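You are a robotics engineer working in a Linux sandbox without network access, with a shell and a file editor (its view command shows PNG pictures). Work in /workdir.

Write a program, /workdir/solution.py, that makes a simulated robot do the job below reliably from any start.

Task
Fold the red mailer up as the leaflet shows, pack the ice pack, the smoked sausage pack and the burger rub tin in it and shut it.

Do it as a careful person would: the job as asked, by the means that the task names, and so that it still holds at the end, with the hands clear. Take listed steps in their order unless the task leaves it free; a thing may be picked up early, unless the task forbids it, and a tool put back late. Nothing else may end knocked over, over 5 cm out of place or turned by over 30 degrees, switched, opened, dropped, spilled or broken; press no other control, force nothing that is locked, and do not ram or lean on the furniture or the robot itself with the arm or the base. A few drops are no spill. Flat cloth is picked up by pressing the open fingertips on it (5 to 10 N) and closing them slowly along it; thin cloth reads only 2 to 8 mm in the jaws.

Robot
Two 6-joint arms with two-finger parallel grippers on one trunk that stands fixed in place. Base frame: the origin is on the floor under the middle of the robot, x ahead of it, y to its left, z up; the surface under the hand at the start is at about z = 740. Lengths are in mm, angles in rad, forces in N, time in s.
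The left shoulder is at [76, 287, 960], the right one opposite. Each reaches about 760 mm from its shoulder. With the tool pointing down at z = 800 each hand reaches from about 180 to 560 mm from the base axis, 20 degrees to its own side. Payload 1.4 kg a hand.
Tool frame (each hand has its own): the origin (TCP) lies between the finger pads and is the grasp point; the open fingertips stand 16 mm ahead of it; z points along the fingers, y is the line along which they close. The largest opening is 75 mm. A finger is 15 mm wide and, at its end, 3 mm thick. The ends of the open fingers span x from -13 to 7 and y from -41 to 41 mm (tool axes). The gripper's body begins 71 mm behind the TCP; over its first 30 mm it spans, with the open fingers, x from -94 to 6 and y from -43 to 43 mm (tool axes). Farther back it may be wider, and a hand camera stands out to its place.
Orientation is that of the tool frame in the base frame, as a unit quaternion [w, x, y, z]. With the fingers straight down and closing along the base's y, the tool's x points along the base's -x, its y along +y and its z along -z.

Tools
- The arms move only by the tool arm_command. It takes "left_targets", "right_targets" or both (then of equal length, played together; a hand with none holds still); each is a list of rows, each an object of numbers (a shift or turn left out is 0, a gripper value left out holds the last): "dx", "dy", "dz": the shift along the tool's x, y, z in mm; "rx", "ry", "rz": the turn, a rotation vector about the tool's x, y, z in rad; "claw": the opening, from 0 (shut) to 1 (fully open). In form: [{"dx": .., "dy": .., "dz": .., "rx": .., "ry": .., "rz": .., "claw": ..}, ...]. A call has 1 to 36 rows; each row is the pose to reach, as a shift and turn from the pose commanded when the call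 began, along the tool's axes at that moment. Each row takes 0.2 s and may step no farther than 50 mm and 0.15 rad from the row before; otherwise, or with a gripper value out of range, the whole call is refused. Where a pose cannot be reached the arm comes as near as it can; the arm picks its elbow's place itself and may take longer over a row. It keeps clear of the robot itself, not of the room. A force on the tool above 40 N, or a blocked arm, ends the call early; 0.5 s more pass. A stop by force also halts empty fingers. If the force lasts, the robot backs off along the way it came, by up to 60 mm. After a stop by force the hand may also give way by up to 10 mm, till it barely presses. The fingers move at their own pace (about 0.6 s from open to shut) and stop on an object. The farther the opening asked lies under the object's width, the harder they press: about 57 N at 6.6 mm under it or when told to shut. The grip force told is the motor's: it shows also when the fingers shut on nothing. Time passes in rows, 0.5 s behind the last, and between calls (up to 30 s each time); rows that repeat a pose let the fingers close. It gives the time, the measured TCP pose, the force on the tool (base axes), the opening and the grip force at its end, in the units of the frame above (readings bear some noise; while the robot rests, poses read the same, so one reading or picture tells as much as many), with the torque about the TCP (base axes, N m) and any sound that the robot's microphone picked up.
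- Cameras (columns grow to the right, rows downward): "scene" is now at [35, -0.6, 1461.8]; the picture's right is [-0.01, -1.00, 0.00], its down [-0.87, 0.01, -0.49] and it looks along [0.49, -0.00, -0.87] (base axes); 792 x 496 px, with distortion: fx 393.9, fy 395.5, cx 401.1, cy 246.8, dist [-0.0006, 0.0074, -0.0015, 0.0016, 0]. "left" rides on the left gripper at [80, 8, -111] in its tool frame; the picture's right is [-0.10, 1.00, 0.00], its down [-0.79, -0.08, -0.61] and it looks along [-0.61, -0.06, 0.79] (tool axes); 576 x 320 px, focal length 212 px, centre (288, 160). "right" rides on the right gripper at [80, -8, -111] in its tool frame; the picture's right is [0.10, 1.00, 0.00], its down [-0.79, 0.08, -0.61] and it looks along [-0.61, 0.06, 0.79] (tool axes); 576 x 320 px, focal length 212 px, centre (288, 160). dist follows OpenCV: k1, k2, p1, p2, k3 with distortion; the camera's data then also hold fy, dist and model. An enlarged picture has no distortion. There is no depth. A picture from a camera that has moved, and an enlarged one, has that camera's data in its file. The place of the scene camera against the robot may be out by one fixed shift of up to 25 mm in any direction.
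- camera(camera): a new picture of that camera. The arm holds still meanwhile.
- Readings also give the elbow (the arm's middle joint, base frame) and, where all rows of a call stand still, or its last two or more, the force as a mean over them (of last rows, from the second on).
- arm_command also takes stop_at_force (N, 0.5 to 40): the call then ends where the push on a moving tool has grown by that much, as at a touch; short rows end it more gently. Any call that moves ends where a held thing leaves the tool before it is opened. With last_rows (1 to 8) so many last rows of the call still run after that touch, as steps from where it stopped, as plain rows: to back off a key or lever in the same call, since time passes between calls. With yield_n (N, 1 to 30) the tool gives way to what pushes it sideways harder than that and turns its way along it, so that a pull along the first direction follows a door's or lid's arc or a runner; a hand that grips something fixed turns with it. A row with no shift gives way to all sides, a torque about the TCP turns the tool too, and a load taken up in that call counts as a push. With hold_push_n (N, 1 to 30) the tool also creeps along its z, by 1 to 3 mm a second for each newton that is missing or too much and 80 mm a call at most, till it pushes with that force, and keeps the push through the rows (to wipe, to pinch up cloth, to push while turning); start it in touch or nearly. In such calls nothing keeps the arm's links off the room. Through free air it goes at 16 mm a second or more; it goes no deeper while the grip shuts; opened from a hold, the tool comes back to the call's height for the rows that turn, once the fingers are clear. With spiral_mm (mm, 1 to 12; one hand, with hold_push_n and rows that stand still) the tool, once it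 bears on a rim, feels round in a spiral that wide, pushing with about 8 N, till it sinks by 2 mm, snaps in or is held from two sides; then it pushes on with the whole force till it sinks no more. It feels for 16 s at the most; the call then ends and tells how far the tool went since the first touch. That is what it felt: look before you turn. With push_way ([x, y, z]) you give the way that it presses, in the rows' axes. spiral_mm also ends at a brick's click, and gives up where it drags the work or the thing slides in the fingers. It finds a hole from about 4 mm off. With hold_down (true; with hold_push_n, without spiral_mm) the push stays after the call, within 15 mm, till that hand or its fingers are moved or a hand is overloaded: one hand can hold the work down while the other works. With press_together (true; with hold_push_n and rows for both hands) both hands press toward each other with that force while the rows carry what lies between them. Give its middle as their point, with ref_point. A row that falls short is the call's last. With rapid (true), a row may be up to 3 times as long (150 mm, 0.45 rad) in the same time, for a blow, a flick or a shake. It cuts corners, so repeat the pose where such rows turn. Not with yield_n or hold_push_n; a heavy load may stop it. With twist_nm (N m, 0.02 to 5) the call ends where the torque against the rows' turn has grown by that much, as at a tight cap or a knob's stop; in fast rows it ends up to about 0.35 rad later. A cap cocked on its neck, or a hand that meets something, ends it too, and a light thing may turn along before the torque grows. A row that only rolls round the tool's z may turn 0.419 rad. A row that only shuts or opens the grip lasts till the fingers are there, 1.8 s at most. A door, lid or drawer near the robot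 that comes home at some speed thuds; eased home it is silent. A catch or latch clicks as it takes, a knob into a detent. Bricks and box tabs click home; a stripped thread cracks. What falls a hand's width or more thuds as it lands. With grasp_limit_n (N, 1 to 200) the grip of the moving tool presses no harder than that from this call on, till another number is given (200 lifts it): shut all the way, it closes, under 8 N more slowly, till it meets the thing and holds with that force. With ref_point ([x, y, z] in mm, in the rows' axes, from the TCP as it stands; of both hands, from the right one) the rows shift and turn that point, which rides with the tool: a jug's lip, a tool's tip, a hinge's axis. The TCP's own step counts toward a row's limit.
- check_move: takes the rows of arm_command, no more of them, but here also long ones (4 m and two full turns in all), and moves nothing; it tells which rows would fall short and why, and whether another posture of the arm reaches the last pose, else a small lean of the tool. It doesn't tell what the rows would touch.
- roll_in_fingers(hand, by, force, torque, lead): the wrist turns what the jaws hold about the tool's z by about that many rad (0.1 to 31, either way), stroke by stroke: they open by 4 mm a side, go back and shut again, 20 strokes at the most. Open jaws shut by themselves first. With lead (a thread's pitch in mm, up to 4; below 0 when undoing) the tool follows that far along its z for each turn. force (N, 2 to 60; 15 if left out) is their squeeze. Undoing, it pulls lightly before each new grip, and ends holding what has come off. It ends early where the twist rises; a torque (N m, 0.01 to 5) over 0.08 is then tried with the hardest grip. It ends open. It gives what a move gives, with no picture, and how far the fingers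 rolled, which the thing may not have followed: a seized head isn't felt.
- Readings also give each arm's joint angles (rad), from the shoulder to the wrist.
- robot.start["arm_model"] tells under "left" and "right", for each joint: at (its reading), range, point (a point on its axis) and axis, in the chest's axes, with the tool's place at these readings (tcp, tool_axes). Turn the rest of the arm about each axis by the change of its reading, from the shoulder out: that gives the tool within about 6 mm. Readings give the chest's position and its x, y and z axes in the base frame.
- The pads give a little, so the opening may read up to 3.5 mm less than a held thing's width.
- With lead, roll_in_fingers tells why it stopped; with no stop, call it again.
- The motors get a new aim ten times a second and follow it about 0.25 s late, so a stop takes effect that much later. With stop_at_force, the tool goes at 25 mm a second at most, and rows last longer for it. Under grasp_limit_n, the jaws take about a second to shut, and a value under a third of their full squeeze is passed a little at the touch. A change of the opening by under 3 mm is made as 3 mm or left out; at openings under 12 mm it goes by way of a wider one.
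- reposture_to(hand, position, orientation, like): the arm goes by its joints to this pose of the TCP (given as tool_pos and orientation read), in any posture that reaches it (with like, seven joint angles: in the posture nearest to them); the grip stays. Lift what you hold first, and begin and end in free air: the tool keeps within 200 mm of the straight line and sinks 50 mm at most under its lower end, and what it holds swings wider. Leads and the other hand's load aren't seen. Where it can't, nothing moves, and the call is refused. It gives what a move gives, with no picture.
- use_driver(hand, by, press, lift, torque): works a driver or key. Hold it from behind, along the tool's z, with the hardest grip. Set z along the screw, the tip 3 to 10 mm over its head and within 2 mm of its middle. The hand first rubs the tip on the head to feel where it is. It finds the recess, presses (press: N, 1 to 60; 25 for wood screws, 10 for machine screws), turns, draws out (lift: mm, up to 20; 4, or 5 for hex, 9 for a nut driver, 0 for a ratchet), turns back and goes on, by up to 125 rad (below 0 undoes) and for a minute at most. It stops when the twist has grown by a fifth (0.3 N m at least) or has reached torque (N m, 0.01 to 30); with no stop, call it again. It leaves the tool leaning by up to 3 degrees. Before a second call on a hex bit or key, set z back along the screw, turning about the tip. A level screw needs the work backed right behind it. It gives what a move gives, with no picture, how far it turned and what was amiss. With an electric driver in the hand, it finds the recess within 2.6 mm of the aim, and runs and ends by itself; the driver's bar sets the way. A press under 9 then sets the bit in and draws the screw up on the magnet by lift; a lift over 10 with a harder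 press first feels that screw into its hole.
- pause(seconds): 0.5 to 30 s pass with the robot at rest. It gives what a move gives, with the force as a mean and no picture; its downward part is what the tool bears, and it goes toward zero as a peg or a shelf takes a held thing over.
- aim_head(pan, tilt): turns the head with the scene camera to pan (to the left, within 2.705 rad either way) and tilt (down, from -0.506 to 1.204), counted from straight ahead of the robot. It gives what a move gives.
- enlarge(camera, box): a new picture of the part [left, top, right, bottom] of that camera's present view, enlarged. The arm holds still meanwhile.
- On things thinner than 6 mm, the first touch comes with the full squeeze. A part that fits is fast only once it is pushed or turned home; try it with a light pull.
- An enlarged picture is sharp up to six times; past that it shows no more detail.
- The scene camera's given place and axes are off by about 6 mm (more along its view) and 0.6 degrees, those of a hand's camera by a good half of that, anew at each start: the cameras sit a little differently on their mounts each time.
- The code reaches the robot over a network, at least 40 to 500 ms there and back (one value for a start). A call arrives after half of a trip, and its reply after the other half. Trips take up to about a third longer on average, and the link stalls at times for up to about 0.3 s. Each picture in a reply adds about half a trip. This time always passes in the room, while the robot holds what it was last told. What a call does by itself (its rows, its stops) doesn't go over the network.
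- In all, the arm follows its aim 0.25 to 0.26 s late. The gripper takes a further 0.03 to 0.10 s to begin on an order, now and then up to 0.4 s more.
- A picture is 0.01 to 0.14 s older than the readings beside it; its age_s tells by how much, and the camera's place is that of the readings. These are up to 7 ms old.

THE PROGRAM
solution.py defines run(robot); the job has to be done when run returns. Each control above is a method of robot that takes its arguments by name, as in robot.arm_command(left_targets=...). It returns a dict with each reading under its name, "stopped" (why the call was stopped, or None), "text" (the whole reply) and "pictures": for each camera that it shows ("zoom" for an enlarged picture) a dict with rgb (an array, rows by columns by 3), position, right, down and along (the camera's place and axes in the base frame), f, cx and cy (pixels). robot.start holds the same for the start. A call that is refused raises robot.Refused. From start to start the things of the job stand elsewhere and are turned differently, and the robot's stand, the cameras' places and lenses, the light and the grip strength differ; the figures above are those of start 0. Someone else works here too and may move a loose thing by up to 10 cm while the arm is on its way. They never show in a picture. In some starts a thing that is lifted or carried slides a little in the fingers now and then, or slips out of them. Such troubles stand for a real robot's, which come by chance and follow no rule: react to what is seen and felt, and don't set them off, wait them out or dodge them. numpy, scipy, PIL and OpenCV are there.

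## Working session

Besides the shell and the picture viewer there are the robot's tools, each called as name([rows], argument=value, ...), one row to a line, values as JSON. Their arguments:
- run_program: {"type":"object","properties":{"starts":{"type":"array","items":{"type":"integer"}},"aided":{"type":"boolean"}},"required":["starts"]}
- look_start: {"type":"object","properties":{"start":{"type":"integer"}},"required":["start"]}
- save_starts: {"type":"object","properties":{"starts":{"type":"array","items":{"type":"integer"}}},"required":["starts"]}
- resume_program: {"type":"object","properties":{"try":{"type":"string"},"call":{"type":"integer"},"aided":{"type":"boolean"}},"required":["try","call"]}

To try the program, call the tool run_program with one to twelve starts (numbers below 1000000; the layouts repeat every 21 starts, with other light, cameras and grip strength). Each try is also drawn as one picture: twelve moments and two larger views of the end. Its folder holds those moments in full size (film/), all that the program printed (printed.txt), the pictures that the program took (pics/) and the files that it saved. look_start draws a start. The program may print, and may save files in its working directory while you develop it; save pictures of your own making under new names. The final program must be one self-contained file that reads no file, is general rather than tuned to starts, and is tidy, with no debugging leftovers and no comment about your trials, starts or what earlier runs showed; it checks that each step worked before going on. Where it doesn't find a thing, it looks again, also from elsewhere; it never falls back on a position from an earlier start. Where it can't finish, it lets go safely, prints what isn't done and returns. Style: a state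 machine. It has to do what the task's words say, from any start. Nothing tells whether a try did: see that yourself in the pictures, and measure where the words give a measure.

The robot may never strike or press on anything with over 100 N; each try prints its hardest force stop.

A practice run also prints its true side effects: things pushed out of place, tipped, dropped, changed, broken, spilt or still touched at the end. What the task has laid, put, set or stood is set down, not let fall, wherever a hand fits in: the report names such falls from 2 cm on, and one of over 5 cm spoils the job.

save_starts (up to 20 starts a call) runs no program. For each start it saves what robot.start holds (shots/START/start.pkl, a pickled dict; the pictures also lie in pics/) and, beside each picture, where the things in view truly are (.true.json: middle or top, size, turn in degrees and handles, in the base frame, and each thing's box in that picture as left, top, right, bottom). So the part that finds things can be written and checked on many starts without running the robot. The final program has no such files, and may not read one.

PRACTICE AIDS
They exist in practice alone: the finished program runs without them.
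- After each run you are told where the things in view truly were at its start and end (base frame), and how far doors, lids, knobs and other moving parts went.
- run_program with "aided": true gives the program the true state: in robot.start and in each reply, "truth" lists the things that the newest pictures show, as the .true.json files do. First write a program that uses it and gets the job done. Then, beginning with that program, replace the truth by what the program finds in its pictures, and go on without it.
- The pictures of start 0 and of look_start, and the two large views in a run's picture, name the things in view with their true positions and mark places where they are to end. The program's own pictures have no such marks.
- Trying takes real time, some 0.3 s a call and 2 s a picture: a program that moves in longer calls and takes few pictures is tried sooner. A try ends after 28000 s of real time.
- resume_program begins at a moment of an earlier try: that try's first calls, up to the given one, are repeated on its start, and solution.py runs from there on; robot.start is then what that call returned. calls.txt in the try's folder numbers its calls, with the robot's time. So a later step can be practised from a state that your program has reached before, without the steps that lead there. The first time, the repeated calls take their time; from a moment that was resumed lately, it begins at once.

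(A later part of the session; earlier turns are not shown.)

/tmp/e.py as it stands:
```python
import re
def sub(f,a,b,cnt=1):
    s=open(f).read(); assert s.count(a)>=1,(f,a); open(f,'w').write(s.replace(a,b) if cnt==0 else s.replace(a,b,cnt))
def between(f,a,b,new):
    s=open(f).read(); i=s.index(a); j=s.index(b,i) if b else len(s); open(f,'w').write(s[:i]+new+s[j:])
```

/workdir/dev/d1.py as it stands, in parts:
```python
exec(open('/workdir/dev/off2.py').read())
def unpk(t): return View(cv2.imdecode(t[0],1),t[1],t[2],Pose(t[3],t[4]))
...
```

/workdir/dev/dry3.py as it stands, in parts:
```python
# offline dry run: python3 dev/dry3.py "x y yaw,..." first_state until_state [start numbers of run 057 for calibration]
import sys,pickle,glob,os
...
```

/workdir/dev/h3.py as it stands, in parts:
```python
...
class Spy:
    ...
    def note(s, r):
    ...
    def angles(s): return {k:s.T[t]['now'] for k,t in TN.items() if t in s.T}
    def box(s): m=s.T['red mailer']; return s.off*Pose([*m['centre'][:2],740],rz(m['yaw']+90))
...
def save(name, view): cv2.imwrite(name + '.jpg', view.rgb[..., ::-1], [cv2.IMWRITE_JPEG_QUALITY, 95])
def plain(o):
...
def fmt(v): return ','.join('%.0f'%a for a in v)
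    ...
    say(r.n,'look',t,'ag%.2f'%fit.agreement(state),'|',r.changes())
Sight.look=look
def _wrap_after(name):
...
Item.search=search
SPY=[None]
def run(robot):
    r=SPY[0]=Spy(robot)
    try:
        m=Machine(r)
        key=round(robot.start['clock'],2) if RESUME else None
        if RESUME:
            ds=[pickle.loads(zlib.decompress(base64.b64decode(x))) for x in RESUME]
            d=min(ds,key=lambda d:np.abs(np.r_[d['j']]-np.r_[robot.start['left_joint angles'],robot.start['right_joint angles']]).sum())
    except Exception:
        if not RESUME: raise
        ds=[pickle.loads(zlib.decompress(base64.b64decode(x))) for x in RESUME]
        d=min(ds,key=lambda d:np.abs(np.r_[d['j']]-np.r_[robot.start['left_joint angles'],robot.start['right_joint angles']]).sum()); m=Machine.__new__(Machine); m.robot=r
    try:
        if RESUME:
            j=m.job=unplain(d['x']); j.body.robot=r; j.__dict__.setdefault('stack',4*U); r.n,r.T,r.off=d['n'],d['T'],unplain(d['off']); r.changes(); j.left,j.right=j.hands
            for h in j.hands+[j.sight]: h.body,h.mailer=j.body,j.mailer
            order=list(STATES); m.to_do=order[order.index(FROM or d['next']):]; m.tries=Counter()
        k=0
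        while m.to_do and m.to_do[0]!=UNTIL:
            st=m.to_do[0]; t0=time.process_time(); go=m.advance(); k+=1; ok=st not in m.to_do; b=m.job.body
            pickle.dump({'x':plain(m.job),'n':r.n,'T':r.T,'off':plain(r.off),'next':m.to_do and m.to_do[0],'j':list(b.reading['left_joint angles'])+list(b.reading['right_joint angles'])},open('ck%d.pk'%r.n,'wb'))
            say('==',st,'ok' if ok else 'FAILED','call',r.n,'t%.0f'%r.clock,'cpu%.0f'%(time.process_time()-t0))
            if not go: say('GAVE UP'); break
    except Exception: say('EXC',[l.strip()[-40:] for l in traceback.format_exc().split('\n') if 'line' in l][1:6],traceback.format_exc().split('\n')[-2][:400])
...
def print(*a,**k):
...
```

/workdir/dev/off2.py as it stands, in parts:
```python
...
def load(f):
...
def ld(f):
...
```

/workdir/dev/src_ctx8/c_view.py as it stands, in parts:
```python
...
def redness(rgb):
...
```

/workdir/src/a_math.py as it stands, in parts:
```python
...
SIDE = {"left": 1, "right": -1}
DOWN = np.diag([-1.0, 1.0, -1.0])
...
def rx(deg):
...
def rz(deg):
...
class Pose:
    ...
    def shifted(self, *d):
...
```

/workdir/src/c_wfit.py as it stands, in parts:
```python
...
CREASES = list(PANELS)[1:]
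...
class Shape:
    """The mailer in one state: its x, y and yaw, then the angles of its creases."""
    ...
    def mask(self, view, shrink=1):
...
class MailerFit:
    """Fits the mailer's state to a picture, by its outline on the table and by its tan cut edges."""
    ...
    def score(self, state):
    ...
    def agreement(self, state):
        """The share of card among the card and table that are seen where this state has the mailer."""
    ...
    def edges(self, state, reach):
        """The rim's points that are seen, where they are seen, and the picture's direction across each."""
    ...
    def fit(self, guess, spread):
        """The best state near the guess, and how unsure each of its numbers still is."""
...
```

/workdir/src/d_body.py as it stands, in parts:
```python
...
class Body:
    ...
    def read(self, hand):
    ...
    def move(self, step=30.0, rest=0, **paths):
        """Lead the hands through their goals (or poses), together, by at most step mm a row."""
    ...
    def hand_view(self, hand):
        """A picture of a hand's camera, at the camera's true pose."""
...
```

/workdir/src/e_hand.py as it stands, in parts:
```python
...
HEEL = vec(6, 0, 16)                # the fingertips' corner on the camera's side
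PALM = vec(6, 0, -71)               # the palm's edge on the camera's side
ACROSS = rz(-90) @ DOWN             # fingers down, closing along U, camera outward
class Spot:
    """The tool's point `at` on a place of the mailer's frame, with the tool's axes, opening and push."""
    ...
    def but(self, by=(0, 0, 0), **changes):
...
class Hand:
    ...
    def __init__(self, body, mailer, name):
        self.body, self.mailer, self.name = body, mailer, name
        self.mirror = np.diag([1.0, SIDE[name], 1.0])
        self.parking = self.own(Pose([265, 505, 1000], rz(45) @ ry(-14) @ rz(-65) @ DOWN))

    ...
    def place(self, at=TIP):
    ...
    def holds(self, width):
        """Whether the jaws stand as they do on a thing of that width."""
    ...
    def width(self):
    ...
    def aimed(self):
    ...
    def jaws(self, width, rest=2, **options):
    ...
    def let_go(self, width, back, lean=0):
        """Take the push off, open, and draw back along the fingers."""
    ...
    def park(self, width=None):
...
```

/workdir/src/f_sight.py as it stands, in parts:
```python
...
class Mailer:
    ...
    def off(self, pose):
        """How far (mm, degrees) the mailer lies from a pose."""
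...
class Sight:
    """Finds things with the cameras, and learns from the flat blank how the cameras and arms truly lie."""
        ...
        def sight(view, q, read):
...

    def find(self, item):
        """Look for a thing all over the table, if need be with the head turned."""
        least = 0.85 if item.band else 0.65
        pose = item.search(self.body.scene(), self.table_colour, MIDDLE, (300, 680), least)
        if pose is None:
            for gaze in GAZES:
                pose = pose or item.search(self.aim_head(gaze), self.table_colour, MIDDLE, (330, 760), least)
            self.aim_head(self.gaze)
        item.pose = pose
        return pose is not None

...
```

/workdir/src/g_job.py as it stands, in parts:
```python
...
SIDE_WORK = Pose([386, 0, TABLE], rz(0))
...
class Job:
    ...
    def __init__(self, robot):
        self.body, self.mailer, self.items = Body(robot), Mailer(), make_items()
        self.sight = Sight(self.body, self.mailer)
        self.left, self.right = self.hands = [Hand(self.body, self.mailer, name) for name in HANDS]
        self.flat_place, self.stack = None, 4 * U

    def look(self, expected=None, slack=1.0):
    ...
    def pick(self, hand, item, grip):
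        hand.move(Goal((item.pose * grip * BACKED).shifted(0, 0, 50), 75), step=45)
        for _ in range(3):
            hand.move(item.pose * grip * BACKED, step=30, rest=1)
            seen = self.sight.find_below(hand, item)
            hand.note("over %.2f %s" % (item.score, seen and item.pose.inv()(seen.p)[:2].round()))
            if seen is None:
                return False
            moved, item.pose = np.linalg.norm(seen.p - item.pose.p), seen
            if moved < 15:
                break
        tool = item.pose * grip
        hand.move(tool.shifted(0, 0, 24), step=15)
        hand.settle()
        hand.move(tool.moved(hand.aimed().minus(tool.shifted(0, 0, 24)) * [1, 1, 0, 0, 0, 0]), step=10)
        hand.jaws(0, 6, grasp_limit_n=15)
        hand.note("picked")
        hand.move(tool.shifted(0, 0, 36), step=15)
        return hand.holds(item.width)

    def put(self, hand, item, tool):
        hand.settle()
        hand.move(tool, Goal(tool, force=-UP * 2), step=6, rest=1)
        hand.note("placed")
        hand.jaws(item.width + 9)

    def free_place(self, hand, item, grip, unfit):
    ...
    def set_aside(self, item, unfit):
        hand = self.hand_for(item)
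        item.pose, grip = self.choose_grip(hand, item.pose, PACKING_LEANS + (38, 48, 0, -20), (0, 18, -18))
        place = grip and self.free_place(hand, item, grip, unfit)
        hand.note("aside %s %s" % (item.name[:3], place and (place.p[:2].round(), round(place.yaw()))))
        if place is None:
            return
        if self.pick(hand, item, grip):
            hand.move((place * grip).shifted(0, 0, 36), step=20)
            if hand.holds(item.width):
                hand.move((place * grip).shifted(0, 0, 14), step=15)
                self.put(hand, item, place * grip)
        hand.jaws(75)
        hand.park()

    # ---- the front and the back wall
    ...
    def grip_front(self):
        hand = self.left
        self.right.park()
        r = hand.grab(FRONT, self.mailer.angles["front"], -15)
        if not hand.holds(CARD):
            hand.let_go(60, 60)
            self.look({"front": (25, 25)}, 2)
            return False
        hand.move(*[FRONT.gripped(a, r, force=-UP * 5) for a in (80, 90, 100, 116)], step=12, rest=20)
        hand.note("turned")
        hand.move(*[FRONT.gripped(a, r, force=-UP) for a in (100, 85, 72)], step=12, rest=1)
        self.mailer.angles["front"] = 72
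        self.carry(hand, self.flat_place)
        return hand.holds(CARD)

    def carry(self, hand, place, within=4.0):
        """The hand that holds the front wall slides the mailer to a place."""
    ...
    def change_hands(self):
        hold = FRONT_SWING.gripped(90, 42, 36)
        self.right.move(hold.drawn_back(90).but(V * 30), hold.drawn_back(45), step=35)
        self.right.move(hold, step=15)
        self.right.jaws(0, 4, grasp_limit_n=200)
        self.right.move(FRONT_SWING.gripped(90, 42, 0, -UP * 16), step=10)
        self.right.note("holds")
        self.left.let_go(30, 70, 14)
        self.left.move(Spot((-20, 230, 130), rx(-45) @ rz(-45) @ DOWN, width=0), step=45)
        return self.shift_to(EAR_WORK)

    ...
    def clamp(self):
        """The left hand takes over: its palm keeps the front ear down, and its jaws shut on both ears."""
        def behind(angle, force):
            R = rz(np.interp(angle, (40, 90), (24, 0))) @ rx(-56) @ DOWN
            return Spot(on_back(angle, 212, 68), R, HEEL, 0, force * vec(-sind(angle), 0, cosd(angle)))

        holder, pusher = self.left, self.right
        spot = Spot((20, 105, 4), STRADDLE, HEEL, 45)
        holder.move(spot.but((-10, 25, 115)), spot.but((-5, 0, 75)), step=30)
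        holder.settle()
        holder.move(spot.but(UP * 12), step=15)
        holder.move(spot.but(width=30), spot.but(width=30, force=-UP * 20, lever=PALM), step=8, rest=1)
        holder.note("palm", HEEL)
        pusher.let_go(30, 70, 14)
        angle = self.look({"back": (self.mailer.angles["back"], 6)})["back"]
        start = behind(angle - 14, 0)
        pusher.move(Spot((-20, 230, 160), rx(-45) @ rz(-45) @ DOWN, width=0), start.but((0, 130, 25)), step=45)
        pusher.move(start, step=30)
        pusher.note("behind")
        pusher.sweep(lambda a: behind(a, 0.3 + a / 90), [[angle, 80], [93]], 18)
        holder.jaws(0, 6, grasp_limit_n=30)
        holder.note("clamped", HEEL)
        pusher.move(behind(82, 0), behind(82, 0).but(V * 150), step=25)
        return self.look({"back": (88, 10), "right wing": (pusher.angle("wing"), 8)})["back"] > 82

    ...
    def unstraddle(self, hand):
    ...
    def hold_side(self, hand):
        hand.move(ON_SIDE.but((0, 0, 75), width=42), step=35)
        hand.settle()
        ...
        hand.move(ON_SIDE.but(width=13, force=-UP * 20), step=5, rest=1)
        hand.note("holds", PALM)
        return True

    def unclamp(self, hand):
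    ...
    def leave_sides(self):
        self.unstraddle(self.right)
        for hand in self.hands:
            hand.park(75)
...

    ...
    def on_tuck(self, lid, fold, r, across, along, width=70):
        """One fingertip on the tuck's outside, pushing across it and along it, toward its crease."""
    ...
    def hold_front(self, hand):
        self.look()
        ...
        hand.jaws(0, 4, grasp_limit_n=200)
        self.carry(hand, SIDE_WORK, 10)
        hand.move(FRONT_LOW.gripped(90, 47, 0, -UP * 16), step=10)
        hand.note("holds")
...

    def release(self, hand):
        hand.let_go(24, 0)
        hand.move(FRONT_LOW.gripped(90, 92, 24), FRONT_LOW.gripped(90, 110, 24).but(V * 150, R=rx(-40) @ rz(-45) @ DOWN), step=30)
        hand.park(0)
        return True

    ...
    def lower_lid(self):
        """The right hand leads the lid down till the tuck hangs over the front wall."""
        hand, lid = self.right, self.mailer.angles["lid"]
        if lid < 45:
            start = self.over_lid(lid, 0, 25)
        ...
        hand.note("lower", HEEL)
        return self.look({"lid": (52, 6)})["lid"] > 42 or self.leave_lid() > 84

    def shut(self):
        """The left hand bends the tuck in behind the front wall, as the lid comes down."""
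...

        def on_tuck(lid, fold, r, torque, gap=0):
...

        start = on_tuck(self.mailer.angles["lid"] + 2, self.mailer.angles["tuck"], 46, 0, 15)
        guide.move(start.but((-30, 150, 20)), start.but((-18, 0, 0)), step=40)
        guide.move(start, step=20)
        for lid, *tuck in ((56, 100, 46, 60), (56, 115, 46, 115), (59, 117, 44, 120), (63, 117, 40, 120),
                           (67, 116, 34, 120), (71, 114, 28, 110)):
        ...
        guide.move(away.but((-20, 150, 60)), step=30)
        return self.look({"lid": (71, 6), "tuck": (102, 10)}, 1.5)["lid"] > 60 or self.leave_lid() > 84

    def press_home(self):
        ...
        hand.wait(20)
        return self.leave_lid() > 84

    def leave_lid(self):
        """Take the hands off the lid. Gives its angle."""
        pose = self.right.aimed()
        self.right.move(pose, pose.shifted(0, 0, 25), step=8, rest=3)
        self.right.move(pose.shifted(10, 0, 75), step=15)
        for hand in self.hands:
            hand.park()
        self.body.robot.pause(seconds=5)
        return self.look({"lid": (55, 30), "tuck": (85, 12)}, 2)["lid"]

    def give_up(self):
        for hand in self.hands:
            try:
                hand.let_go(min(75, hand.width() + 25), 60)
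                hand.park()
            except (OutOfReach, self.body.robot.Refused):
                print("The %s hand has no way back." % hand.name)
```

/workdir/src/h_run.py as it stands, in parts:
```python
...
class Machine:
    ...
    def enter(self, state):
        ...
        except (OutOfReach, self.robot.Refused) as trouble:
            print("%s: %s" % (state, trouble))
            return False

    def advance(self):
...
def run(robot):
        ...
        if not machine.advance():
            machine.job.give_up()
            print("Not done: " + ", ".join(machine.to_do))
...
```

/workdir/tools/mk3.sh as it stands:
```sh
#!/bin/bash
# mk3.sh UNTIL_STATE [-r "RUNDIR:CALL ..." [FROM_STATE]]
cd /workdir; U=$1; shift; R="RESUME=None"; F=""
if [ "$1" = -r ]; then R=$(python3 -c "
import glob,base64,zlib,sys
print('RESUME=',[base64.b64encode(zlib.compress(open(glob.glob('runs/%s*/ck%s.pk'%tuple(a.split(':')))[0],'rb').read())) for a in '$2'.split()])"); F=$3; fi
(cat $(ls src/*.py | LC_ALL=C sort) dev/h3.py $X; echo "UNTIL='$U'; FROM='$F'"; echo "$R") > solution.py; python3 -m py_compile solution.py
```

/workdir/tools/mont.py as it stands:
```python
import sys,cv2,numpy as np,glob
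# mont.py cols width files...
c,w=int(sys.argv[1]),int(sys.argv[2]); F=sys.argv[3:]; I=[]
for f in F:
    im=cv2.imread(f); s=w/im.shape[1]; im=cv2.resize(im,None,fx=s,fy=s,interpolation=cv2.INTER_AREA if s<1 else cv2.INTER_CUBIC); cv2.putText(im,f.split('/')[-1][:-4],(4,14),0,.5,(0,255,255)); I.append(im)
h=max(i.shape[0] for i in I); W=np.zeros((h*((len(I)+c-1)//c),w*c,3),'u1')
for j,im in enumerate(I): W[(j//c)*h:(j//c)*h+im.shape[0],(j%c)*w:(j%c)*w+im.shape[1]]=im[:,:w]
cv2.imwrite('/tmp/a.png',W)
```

```bash
cd /workdir; cat > /tmp/p.py <<'EOF'
exec(open('/tmp/e.py').read())
f='src/g_job.py'
sub(f,'''        start = on_tuck(self.mailer.angles["lid"] + 2, self.mailer.angles["tuck"], 46, 0, 15)
        guide.move(start.but((-30, 150, 20)), start.but((-18, 0, 0)), step=40)
        guide.move(start, step=20)
''','''        start = on_tuck(54, self.mailer.angles["tuck"], 46, 0, 15)
        guide.move(start.but((-10, 120, 30)), start, step=35)
''')
sub(f,'''        return self.look({"lid": (52, 6)})["lid"] > 42 or self.leave_lid() > 84
''','''        lid = self.look({"lid": (52, 8)}, 2)["lid"]
        return lid > 42 and self.mailer.off(place)[0] < 12 or self.leave_lid() > 84
''')
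sub(f,'''        hand, lid = self.right, self.mailer.angles["lid"]
        if lid < 45:''','''        hand, lid, place = self.right, self.mailer.angles["lid"], self.mailer.pose
        if lid < 45:''')
EOF
python3 /tmp/p.py; cat dev/off2.py; for s in 0 4 6 7 8 18 1 10; do ls runs/063_start$s/*_scene.pkl | tail -1; done
```

```text
import sys,pickle,glob,os
W='/workdir/'; _cwd=os.getcwd(); os.chdir('/tmp')
for f in sorted(glob.glob(W+'src/*.py'))+[W+'dev/h3.py',W+'dev/coll.py',W+'dev/chk.py']: exec(compile(open(f).read(),f[9:],'exec'))
os.chdir(_cwd)
START=pickle.load(open(W+'shots/5/start.pkl','rb')); ARMS={h:Arm(h,START) for h in HANDS}
def load(f):
    d=unplain(pickle.load(open(f[:-4]+'.pkl','rb'))); v=View(cv2.imread(f[:-4]+'.jpg')[...,::-1].copy(),d[1],d[2],d[0])
    return v,d[3],d[4],d[6]
def line(im,v,P,c,closed=False): cv2.polylines(im,[np.round(v.project(np.asarray(P,float))*8).astype('i4')],closed,c,1,cv2.LINE_AA,3)
Item.search=_search; print=_print
def ld(f):
    d=unplain(pickle.load(open(f+'.pkl','rb'))); return View(cv2.imread(f+'.jpg')[...,::-1].copy(),d['f'],d['centre'],d['pose']),d
runs/063_start0/0971_scene.pkl
runs/063_start4/0977_scene.pkl
runs/063_start6/0962_scene.pkl
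runs/063_start7/0966_scene.pkl
runs/063_start8/0940_scene.pkl
runs/063_start18/1005_scene.pkl
runs/063_start1/0940_scene.pkl
runs/063_start10/0966_scene.pkl
```

```bash
cd /workdir; grep -n "def lower_lid" -A22 src/g_job.py | tail -6; cat > /tmp/t.py <<'EOF'
exec(open('/workdir/dev/off2.py').read())
import glob
for s in (0,4,6,7,8,18,1,10):
    f=sorted(glob.glob('/workdir/runs/063_start%d/*_scene.pkl'%s))[-1][:-4]
    v,d=ld(f); fit=MailerFit(v,d['colour']); L,T=3+CREASES.index('lid'),3+CREASES.index('tuck')
    out=[]
    for gl,sl in ((55,30),(88,10),(30,15)):
        g,sp=d['guess'].copy(),d['spread'].copy(); g[L],sp[L],g[T],sp[T]=gl,sl,85,12; sp[:3]=12,12,4
        st,_=fit.fit(g,sp); out.append('lid%.0f tuck%.0f d%s ag%.3f'%(st[L],st[T],fmt((st-d['true'])[:3]),fit.agreement(st)))
    print(s,'true %.0f %.0f'%(d['true'][L],d['true'][T]),out)
EOF
python3 /tmp/t.py; sed -n '/^class MailerFit/,$p' src/c_wfit.py
```

```text
693-        lid = self.look({"lid": (52, 8)}, 2)["lid"]
694-        return lid > 42 and self.mailer.off(place)[0] < 12 or self.leave_lid() > 84
695-
696-    def shut(self):
697-        """The left hand bends the tuck in behind the front wall, as the lid comes down."""
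698-        pusher, guide, back = self.right, self.left, self.mailer.angles["back"]
0 true 91 89 ['lid57 tuck85 d1,-5,0 ag0.999', 'lid91 tuck86 d1,-5,0 ag0.999', 'lid48 tuck85 d1,-4,0 ag0.998']
4 true 91 89 ['lid91 tuck86 d0,-0,0 ag1.000', 'lid88 tuck86 d0,-0,0 ag1.000', 'lid53 tuck84 d0,-0,0 ag0.998']
6 true 91 89 ['lid33 tuck69 d0,-2,-0 ag0.989', 'lid90 tuck86 d0,-2,-0 ag1.000', 'lid53 tuck84 d0,-2,-0 ag0.999']
7 true 91 89 ['lid20 tuck83 d1,-2,-0 ag0.802', 'lid91 tuck86 d1,-1,-0 ag1.000', 'lid51 tuck85 d0,-3,-0 ag1.000']
8 true 91 89 ['lid24 tuck79 d0,-3,0 ag0.884', 'lid90 tuck86 d0,-4,0 ag0.999', 'lid49 tuck85 d0,-2,0 ag0.999']
18 true 91 89 ['lid91 tuck86 d0,-1,-1 ag1.000', 'lid91 tuck86 d0,-1,-1 ag1.000', 'lid47 tuck84 d0,-2,-1 ag0.999']
1 true 21 82 ['lid20 tuck63 d-1,-4,0 ag1.000', 'lid88 tuck87 d-1,-4,0 ag1.000', 'lid20 tuck83 d0,-1,0 ag1.000']
10 true 32 82 ['lid31 tuck83 d0,-0,-0 ag1.000', 'lid88 tuck87 d-1,-4,-0 ag1.000', 'lid31 tuck83 d0,-0,-0 ag1.000']
class MailerFit:
    """Fits the mailer's state to a picture, by its outline on the table and by its tan cut edges."""

    def __init__(self, view, table_colour):
        self.view = view
        smooth = cv2.GaussianBlur(view.rgb.astype("f4"), (0, 0), 1.0)
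        self.card, self.table = redness(smooth) > 0.2, is_table(smooth, table_colour)
        self.vote = cv2.resize(self.card.astype("f4") - self.table, None, fx=0.5, fy=0.5, interpolation=cv2.INTER_AREA)
        self.vote = self.vote[:len(smooth) // 2, :smooth.shape[1] // 2]
        self.red = cv2.GaussianBlur(view.rgb[..., 0].astype("f4") - view.rgb[..., 1], (0, 0), 0.6)
        ratio = smooth[..., 1] / (smooth[..., 0] + 5)
        inside = cv2.morphologyEx(self.card.astype("u1"), cv2.MORPH_CLOSE, np.ones((9, 9), "u1"))
        self.tan = np.clip(cv2.morphologyEx(ratio, cv2.MORPH_TOPHAT, np.ones((9, 9), "u1")), 0, 0.4) * inside
        self.tan_near = np.minimum(cv2.GaussianBlur(self.tan, (0, 0), 3) / 0.12, 1)

    def score(self, state):
        shape = Shape(state)
        cuts = self.view.project(shape.points[shape.cut_faces(self.view.pose.p)])
        return 4 * (shape.mask(self.view, 2) * self.vote).sum() + 50 * np.nansum(sample(self.tan_near, cuts))

    def agreement(self, state):
        """The share of card among the card and table that are seen where this state has the mailer."""
        votes = self.vote[Shape(state).mask(self.view, 2) > 0]
        return (votes > 0.5).sum() / ((np.abs(votes) > 0.5).sum() + 1)

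    def scan(self, state, guess, spread, k, values):
        trials = [np.where(np.arange(len(state)) == k, value, state) for value in values]
        return max(trials, key=lambda s: self.score(s) - 40 * ((s[k] - guess[k]) / spread[k]) ** 2)

    def search(self, state):
        """The best pose within a hand's length of this state's."""
        for steps in ((20, 20, 10), (7, 7, 3)):
            count = 6 if steps[0] > 10 else 2
            shifts = product(range(-count, count + 1), range(-count, count + 1), range(-3, 4))
            trials = [np.r_[state[:3] + vec(*shift) * steps, state[3:]] for shift in shifts]
            state = max(trials, key=lambda trial: (Shape(trial).mask(self.view, 2) * self.vote).sum())
        return state

    def edges(self, state, reach):
        """The rim's points that are seen, where they are seen, and the picture's direction across each."""
        shape, view = Shape(state), self.view
        pixels = view.project(shape.points)
        along = view.project(shape.points + np.cross(shape.faces, shape.outs)) - pixels
        across = unit_rows(along[:, ::-1] * [1, -1])
        across *= np.sign(((view.project(shape.points + shape.outs) - pixels) * across).sum(1))[:, None]
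        half = np.abs(((view.project(shape.points + shape.faces * CARD / 2) - pixels) * across).sum(1))
        mask = shape.mask(view).astype("f4")
        covered = np.array([sample(mask, pixels + across * d) > 0.2 for d in (-7, 5, 8)])
        cut = shape.cut_faces(view.pose.p)
        steps = np.arange(-reach - 5, reach + 5.01, 0.5)
        line, rows = pixels[:, None] + across[:, None] * steps[:, None], np.arange(len(pixels))
        card, table, red = (np.nan_to_num(sample(image.astype("f4"), line)) for image in (self.card, self.table, self.red))
        tan = np.nan_to_num(sum(sample(self.tan, line + along[:, None] * t) for t in (-3, -1.5, 0, 1.5, 3)) / 5)
        outline = ~covered[1] & ~covered[2]
        profile = np.where(outline[:, None], -np.gradient(red, axis=1) / 40, tan)
        inner, outer = np.roll(card, 10, 1), np.roll(np.where(outline[:, None], table, card), -10, 1)
        k = 10 + (profile * (inner > 0.5) * (outer > 0.5) * (1 - 0.3 * (steps / steps[-1]) ** 2))[:, 10:-10].argmax(1)
        good = ((outline | cut & covered.all(0)) & (np.linalg.norm(along, axis=1) > 0.3)
                & (profile[rows, k] > 0.08) & (inner[rows, k] > 0.5) & (outer[rows, k] > 0.5))
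        window = k[:, None] + np.arange(-5, 6)
        weights = np.maximum(profile[rows[:, None], window], 0) ** 2 + 1e-9
        offset = (weights * steps[window]).sum(1) / weights.sum(1) - np.where(outline & ~cut, half, 0)
        return good, (pixels + across * offset[:, None])[good], across[good]

    def refine(self, state, guess, spread, reaches):
        for reach in reaches:
            good, found, across = self.edges(state, reach)

            def misses(x):
                return ((self.view.project(Shape(x).points[good]) - found) * across).sum(1)

            J = slopes(misses, state, np.full(len(state), 0.05))
            for _ in range(3):
                miss = misses(state)
                weight = 0.4 / (1 + (miss / max(0.8, reach / 3)) ** 2)
                A = J.T @ (J * weight[:, None]) + np.diag(spread ** -2.0)
                state = state - np.linalg.solve(A, J.T @ (weight * miss) + (state - guess) / spread ** 2)
        return state, np.sqrt(np.diag(np.linalg.inv(A)))

    def fit(self, guess, spread):
        """The best state near the guess, and how unsure each of its numbers still is."""
        loose = [k for k in range(3, len(guess)) if spread[k] > 4]
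        state = guess
        for round_ in range(2):
            for k in (0, 1, 2):
                state = self.scan(state, guess, spread, k, state[k] + np.arange(-3, 4) * spread[k] / (2 + 3 * round_))
            for k in loose:
                values = guess[k] + np.arange(-2.5 * spread[k], 2.5 * spread[k], 3)
                state = self.scan(state, guess, spread, k, values[(values > -10) & (values < 175)])
        return self.refine(state, guess, spread, (8, 5, 3, 2))
```

```bash
cd /workdir; cat > /tmp/t.py <<'EOF'
exec(open('/workdir/dev/off2.py').read())
import glob
for s in (0,4,6,7,8,18,1,10):
    f=sorted(glob.glob('/workdir/runs/063_start%d/*_scene.pkl'%s))[-1][:-4]
    v,d=ld(f); fit=MailerFit(v,d['colour']); L,T=3+CREASES.index('lid'),3+CREASES.index('tuck')
    out=[]
    for gl,sl in ((90,5),(70,6),(50,6),(28,8)):
        g,sp=d['guess'].copy(),d['spread'].copy(); g[L],sp[L],g[T],sp[T]=gl,sl,87,6; sp[:3]=12,12,4
        st,_=fit.fit(g,sp); good=fit.edges(st,2)[0]; out.append('lid%.0f sc%.0f n%d'%(st[L],fit.score(st),good.sum()))
    print(s,'true %.0f %.0f'%(d['true'][L],d['true'][T]),out)
EOF
python3 /tmp/t.py; python3 tools/mont.py 3 500 runs/063_start0/0971_scene.jpg runs/063_start7/0966_scene.jpg runs/063_start10/0966_scene.jpg runs/063_start7/0922_scene.jpg runs/063_start7/0941_scene.jpg runs/063_start1/0940_scene.jpg
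```

```text
0 true 91 89 ['lid91 sc60730 n346', 'lid65 sc58932 n303', 'lid50 sc60411 n338', 'lid31 sc60298 n342']
4 true 91 89 ['lid91 sc50632 n347', 'lid65 sc49026 n296', 'lid54 sc48977 n301', 'lid41 sc50319 n350']
6 true 91 89 ['lid90 sc53221 n341', 'lid70 sc51533 n298', 'lid54 sc51672 n302', 'lid42 sc52826 n364']
7 true 91 89 ['lid90 sc52249 n340', 'lid70 sc50634 n286', 'lid51 sc52039 n341', 'lid33 sc51990 n345']
8 true 91 89 ['lid91 sc54982 n339', 'lid66 sc53243 n292', 'lid50 sc54785 n328', 'lid32 sc54728 n326']
18 true 91 89 ['lid91 sc51752 n351', 'lid70 sc50022 n290', 'lid50 sc51573 n348', 'lid40 sc51452 n342']
1 true 21 82 ['lid90 sc124401 n229', 'lid62 sc122966 n209', 'lid60 sc122871 n203', 'lid20 sc129937 n256']
10 true 32 82 ['lid90 sc130178 n302', 'lid65 sc128821 n275', 'lid37 sc133804 n262', 'lid31 sc134754 n296']
```

View /tmp/a.png

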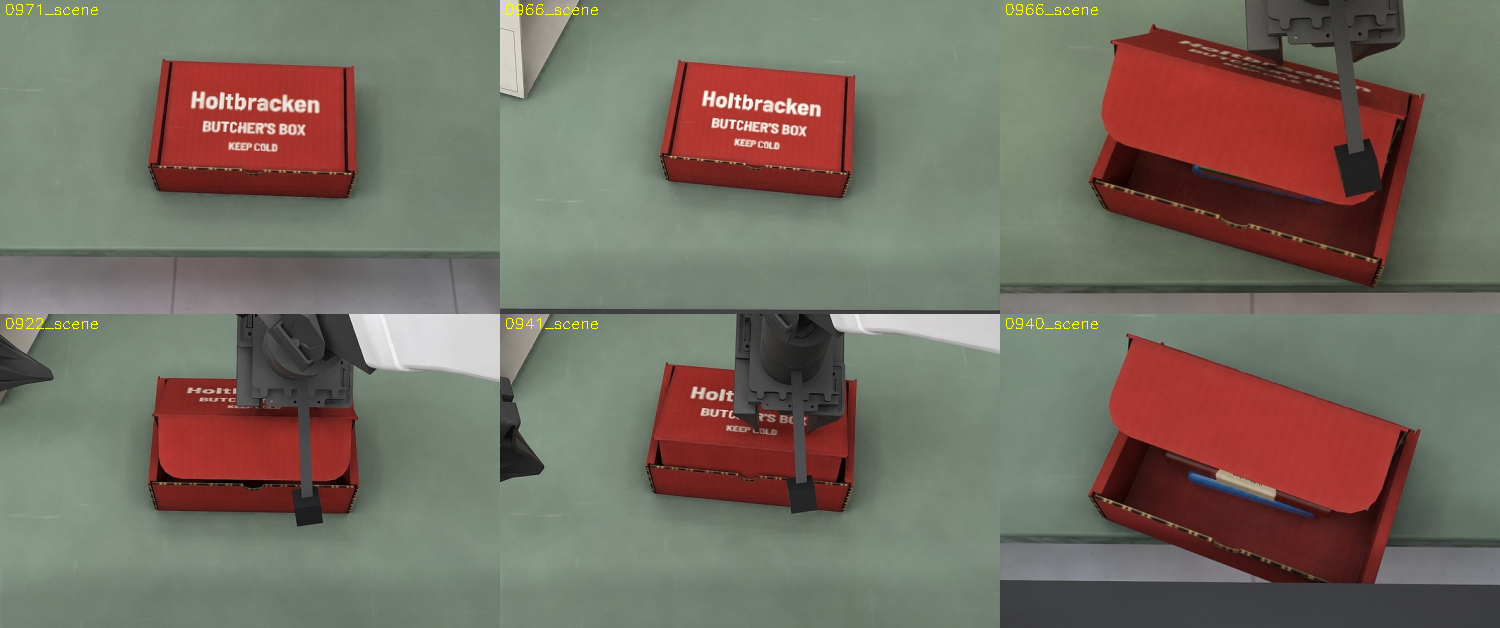

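```bash
cd /workdir; cat > /tmp/p.py <<'EOF'
exec(open('/tmp/e.py').read())
f='src/g_job.py'
sub(f,'''        lid = self.look({"lid": (52, 8)}, 2)["lid"]
        return lid > 42 and self.mailer.off(place)[0] < 12 or self.leave_lid() > 84
''','''        return self.lid_under_fingers(53) > 45 or self.leave_lid()

    def lid_under_fingers(self, expected):
        """The lid's angle, from where the fingertips on it stand against the box."""
        self.look({"lid": (expected, 4)}, 2)
        u, _, z = self.right.place(HEEL)
        self.right.note("lid by fingers %.0f" % np.degrees(np.arctan2(66.5 - u, z - 70)))
        return np.degrees(np.arctan2(66.5 - u, z - 70))
''')
sub(f,'''        hand, lid, place = self.right, self.mailer.angles["lid"], self.mailer.pose
''','''        hand, lid = self.right, self.mailer.angles["lid"]
''')
sub(f,'''        return self.look({"lid": (71, 6), "tuck": (102, 10)}, 1.5)["lid"] > 60 or self.leave_lid() > 84
''','''        return self.lid_under_fingers(71) > 60 or self.leave_lid()
''')
between(f,'        return self.leave_lid() > 84\n\n    def leave_lid',None,'''        return self.leave_lid()

    def leave_lid(self):
        """Take the hands off the lid. Tells whether it stays shut."""
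        hand, pose = self.right, self.right.aimed()
        hand.move(pose, pose.shifted(0, 0, 25), step=8, rest=3)
        hand.move(pose.shifted(10, 0, 75), step=15)
        self.left.park()
        hand.move(Spot((0, 200, 190), rx(-15) @ rz(-40) @ DOWN, width=75), Spot((0, 235, 115), rx(-30) @ ACROSS), step=40, rest=20)
        self.look({"lid": (55, 30), "tuck": (85, 4)}, 2)
        self.mailer.angles["lid"] = self.sight.lid_from_side(hand)
        hand.note("side view %d" % self.mailer.angles["lid"])
        hand.park()
        return self.mailer.angles["lid"] > 82

    # ---- after a mishap

    def withdraw(self, hands):
        """Put back what these hands carry, open them and take them away."""
        for hand in hands:
            try:
                if hand.load and hand.holds(hand.load[0].width):
                    item, tool = hand.load
                    hand.move(hand.aimed().shifted(0, 0, 20), tool.shifted(0, 0, 80), tool.shifted(0, 0, 14), step=20)
                    self.put(hand, item, tool)
                hand.let_go(min(75, hand.width() + 25), 50)
                hand.park()
            except (OutOfReach, self.body.robot.Refused):
                print("The %s hand has no way back." % hand.name)
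''')
sub(f,'''        hand.note("picked")
''','''        hand.note("picked")
        hand.load = (item, tool)
''')
sub(f,'''        hand.note("placed")
''','''        hand.note("placed")
        hand.load = None
''')
# who holds the mailer
sub(f,'self.flat_place, self.stack = None, 4 * U','self.flat_place, self.holder, self.stack = None, None, 4 * U')
sub(f,'''            self.look({"front": (25, 25)}, 2)
            return False
''','''            self.look({"front": (25, 25)}, 2)
            return False
        self.holder = hand
''')
sub(f,'''        self.right.note("holds")
''','''        self.right.note("holds")
        self.holder = self.right
''')
sub(f,'''        holder.note("palm", HEEL)
''','''        holder.note("palm", HEEL)
        self.holder = holder
''')
sub(f,'''        hand.note("holds", PALM)
''','''        hand.note("holds", PALM)
        self.holder = hand
''')
sub(f,'''        self.unstraddle(self.right)
''','''        self.holder = None
        self.unstraddle(self.right)
''')
sub(f,'''        self.carry(hand, SIDE_WORK, 10)
''','''        self.holder = hand
        self.carry(hand, SIDE_WORK, 10)
''')
sub(f,'''    def release(self, hand):
''','''    def release(self, hand):
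        self.holder = None
''')
f='src/e_hand.py'
sub(f,'''        self.mirror = np.diag([1.0, SIDE[name], 1.0])
''','''        self.mirror, self.load = np.diag([1.0, SIDE[name], 1.0]), None
''')
f='src/h_run.py'
sub(f,'''            print("%s: %s" % (state, trouble))
''','''            print("%s: %s" % (state, trouble))
            self.job.withdraw([hand for hand in self.job.hands if hand is not self.job.holder])
''')
sub(f,'machine.job.give_up()','machine.job.withdraw(machine.job.hands)')
f='src/f_sight.py'
sub(f,'''    def find(self, item):''','''    def lid_from_side(self, hand):
        """The lid's angle, from a hand's camera beside the box. From above, a lid ajar has the outline of a shut one."""
        view, state, k = self.body.hand_view(hand.name), self.mailer.state(), 3 + CREASES.index("lid")
        votes = np.where(redness(view.rgb.astype("f4")) > 0.2, 1, -1)
        self.side = view
        return max(range(90, -1, -2), key=lambda lid: (Shape(np.r_[state[:k], lid, state[k + 1:]]).mask(view) * votes).sum())

    def find(self, item):''')
f='dev/h3.py'
sub(f,'SPY=[None]','''_side=Sight.lid_from_side
def side(s,hand):
    a=_side(s,hand); v=s.side; del s.side; n=s.body.robot.n; save('%04d_side'%n,v); pickle.dump(dict(pose=plain(v.pose),f=v.f,centre=v.centre,state=s.mailer.state()),open('%04d_side.pkl'%n,'wb')); return a
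Sight.lid_from_side=side
SPY=[None]''')
sub(f,"j.__dict__.setdefault('stack',4*U);","j.__dict__.setdefault('holder',None); [h.__dict__.setdefault('load',None) for h in j.hands];")
f='dev/dry3.py'
sub(f,'Sight.look=look','Sight.look=look; Sight.lid_from_side=lambda s,h:90')
EOF
python3 /tmp/p.py; grep -n "def mask" -A12 src/c_wfit.py; LEAF=1 python3 dev/dry3.py "386 0 0,378 -5 -3,398 5 -5" lower_lid end
```

```text
40:    def mask(self, view, shrink=1):
41-        mask = np.zeros([n // shrink for n in view.rgb.shape[:2]], "u1")
42-        for outline in self.outlines:
43-            corners = np.clip((view.project(outline) + 0.5) / shrink - 0.5, -4000, 4000)
44-            cv2.fillPoly(mask, [np.round(corners * 16).astype("i4")], 1, shift=4)
45-        return mask
46-
47-    def cut_faces(self, eye):
48-        """Which of the rim's points lie on a cut face that is turned to the eye, with no panel in between."""
49-        rays = eye - self.points
50-        facing = RIM_CUT & ((rays * self.outs).sum(1) > 0.3 * np.linalg.norm(rays, axis=1))
51-        starts = (self.points[facing] - self.p[:, None]) @ self.R - UP * CARD / 2
52-        ways = unit_rows(rays[facing]) @ self.R
box 386 0 0 cal None
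  rows 235 calls 34
box 378 -5 -3 cal None
  rows 233 calls 34
box 398 5 -5 cal None
  rows 234 calls 34
```

```bash
cd /workdir; cat > /tmp/p.py <<'EOF'
exec(open('/tmp/e.py').read())
f='src/g_job.py'
sub(f,'''        hand.jaws(75)
        hand.park()
''','''        self.hand_off(hand)
''',0)
sub(f,'''        hand.load = None
        hand.jaws(item.width + 9)
''','''        hand.load = None
        hand.jaws(item.width + 9)

    def hand_off(self, hand):
        hand.load = None
        hand.jaws(75)
        hand.park()
''')
EOF
python3 /tmp/p.py; grep -n "hand_off" src/g_job.py; python3 dev/dry3.py "368 0 2" lift_front end 2>&1 | tail -22; tools/mk3.sh end
```

```text
197:    def hand_off(self, hand):
233:        self.hand_off(hand)
563:        self.hand_off(hand)
box 368 0 2 cal None
   lift_front : look table=13(rknuckle)!!
   raise_back : r under joint=4(r3)
   lift_side right : look table=5(rknuckle)!!
   lift_side left : look table=5(lknuckle)!!
   clamp : r behind joint=4(r4)
   clamp : look joint=2(r4)
   pack sausage : l over 1.00 [0. 0.] body=0(lcam)!!
   pack sausage : l picked body=-12(lcam)!!
   pack sausage : l placed body=-3(lcam)!!
  rows 2316 calls 335
```

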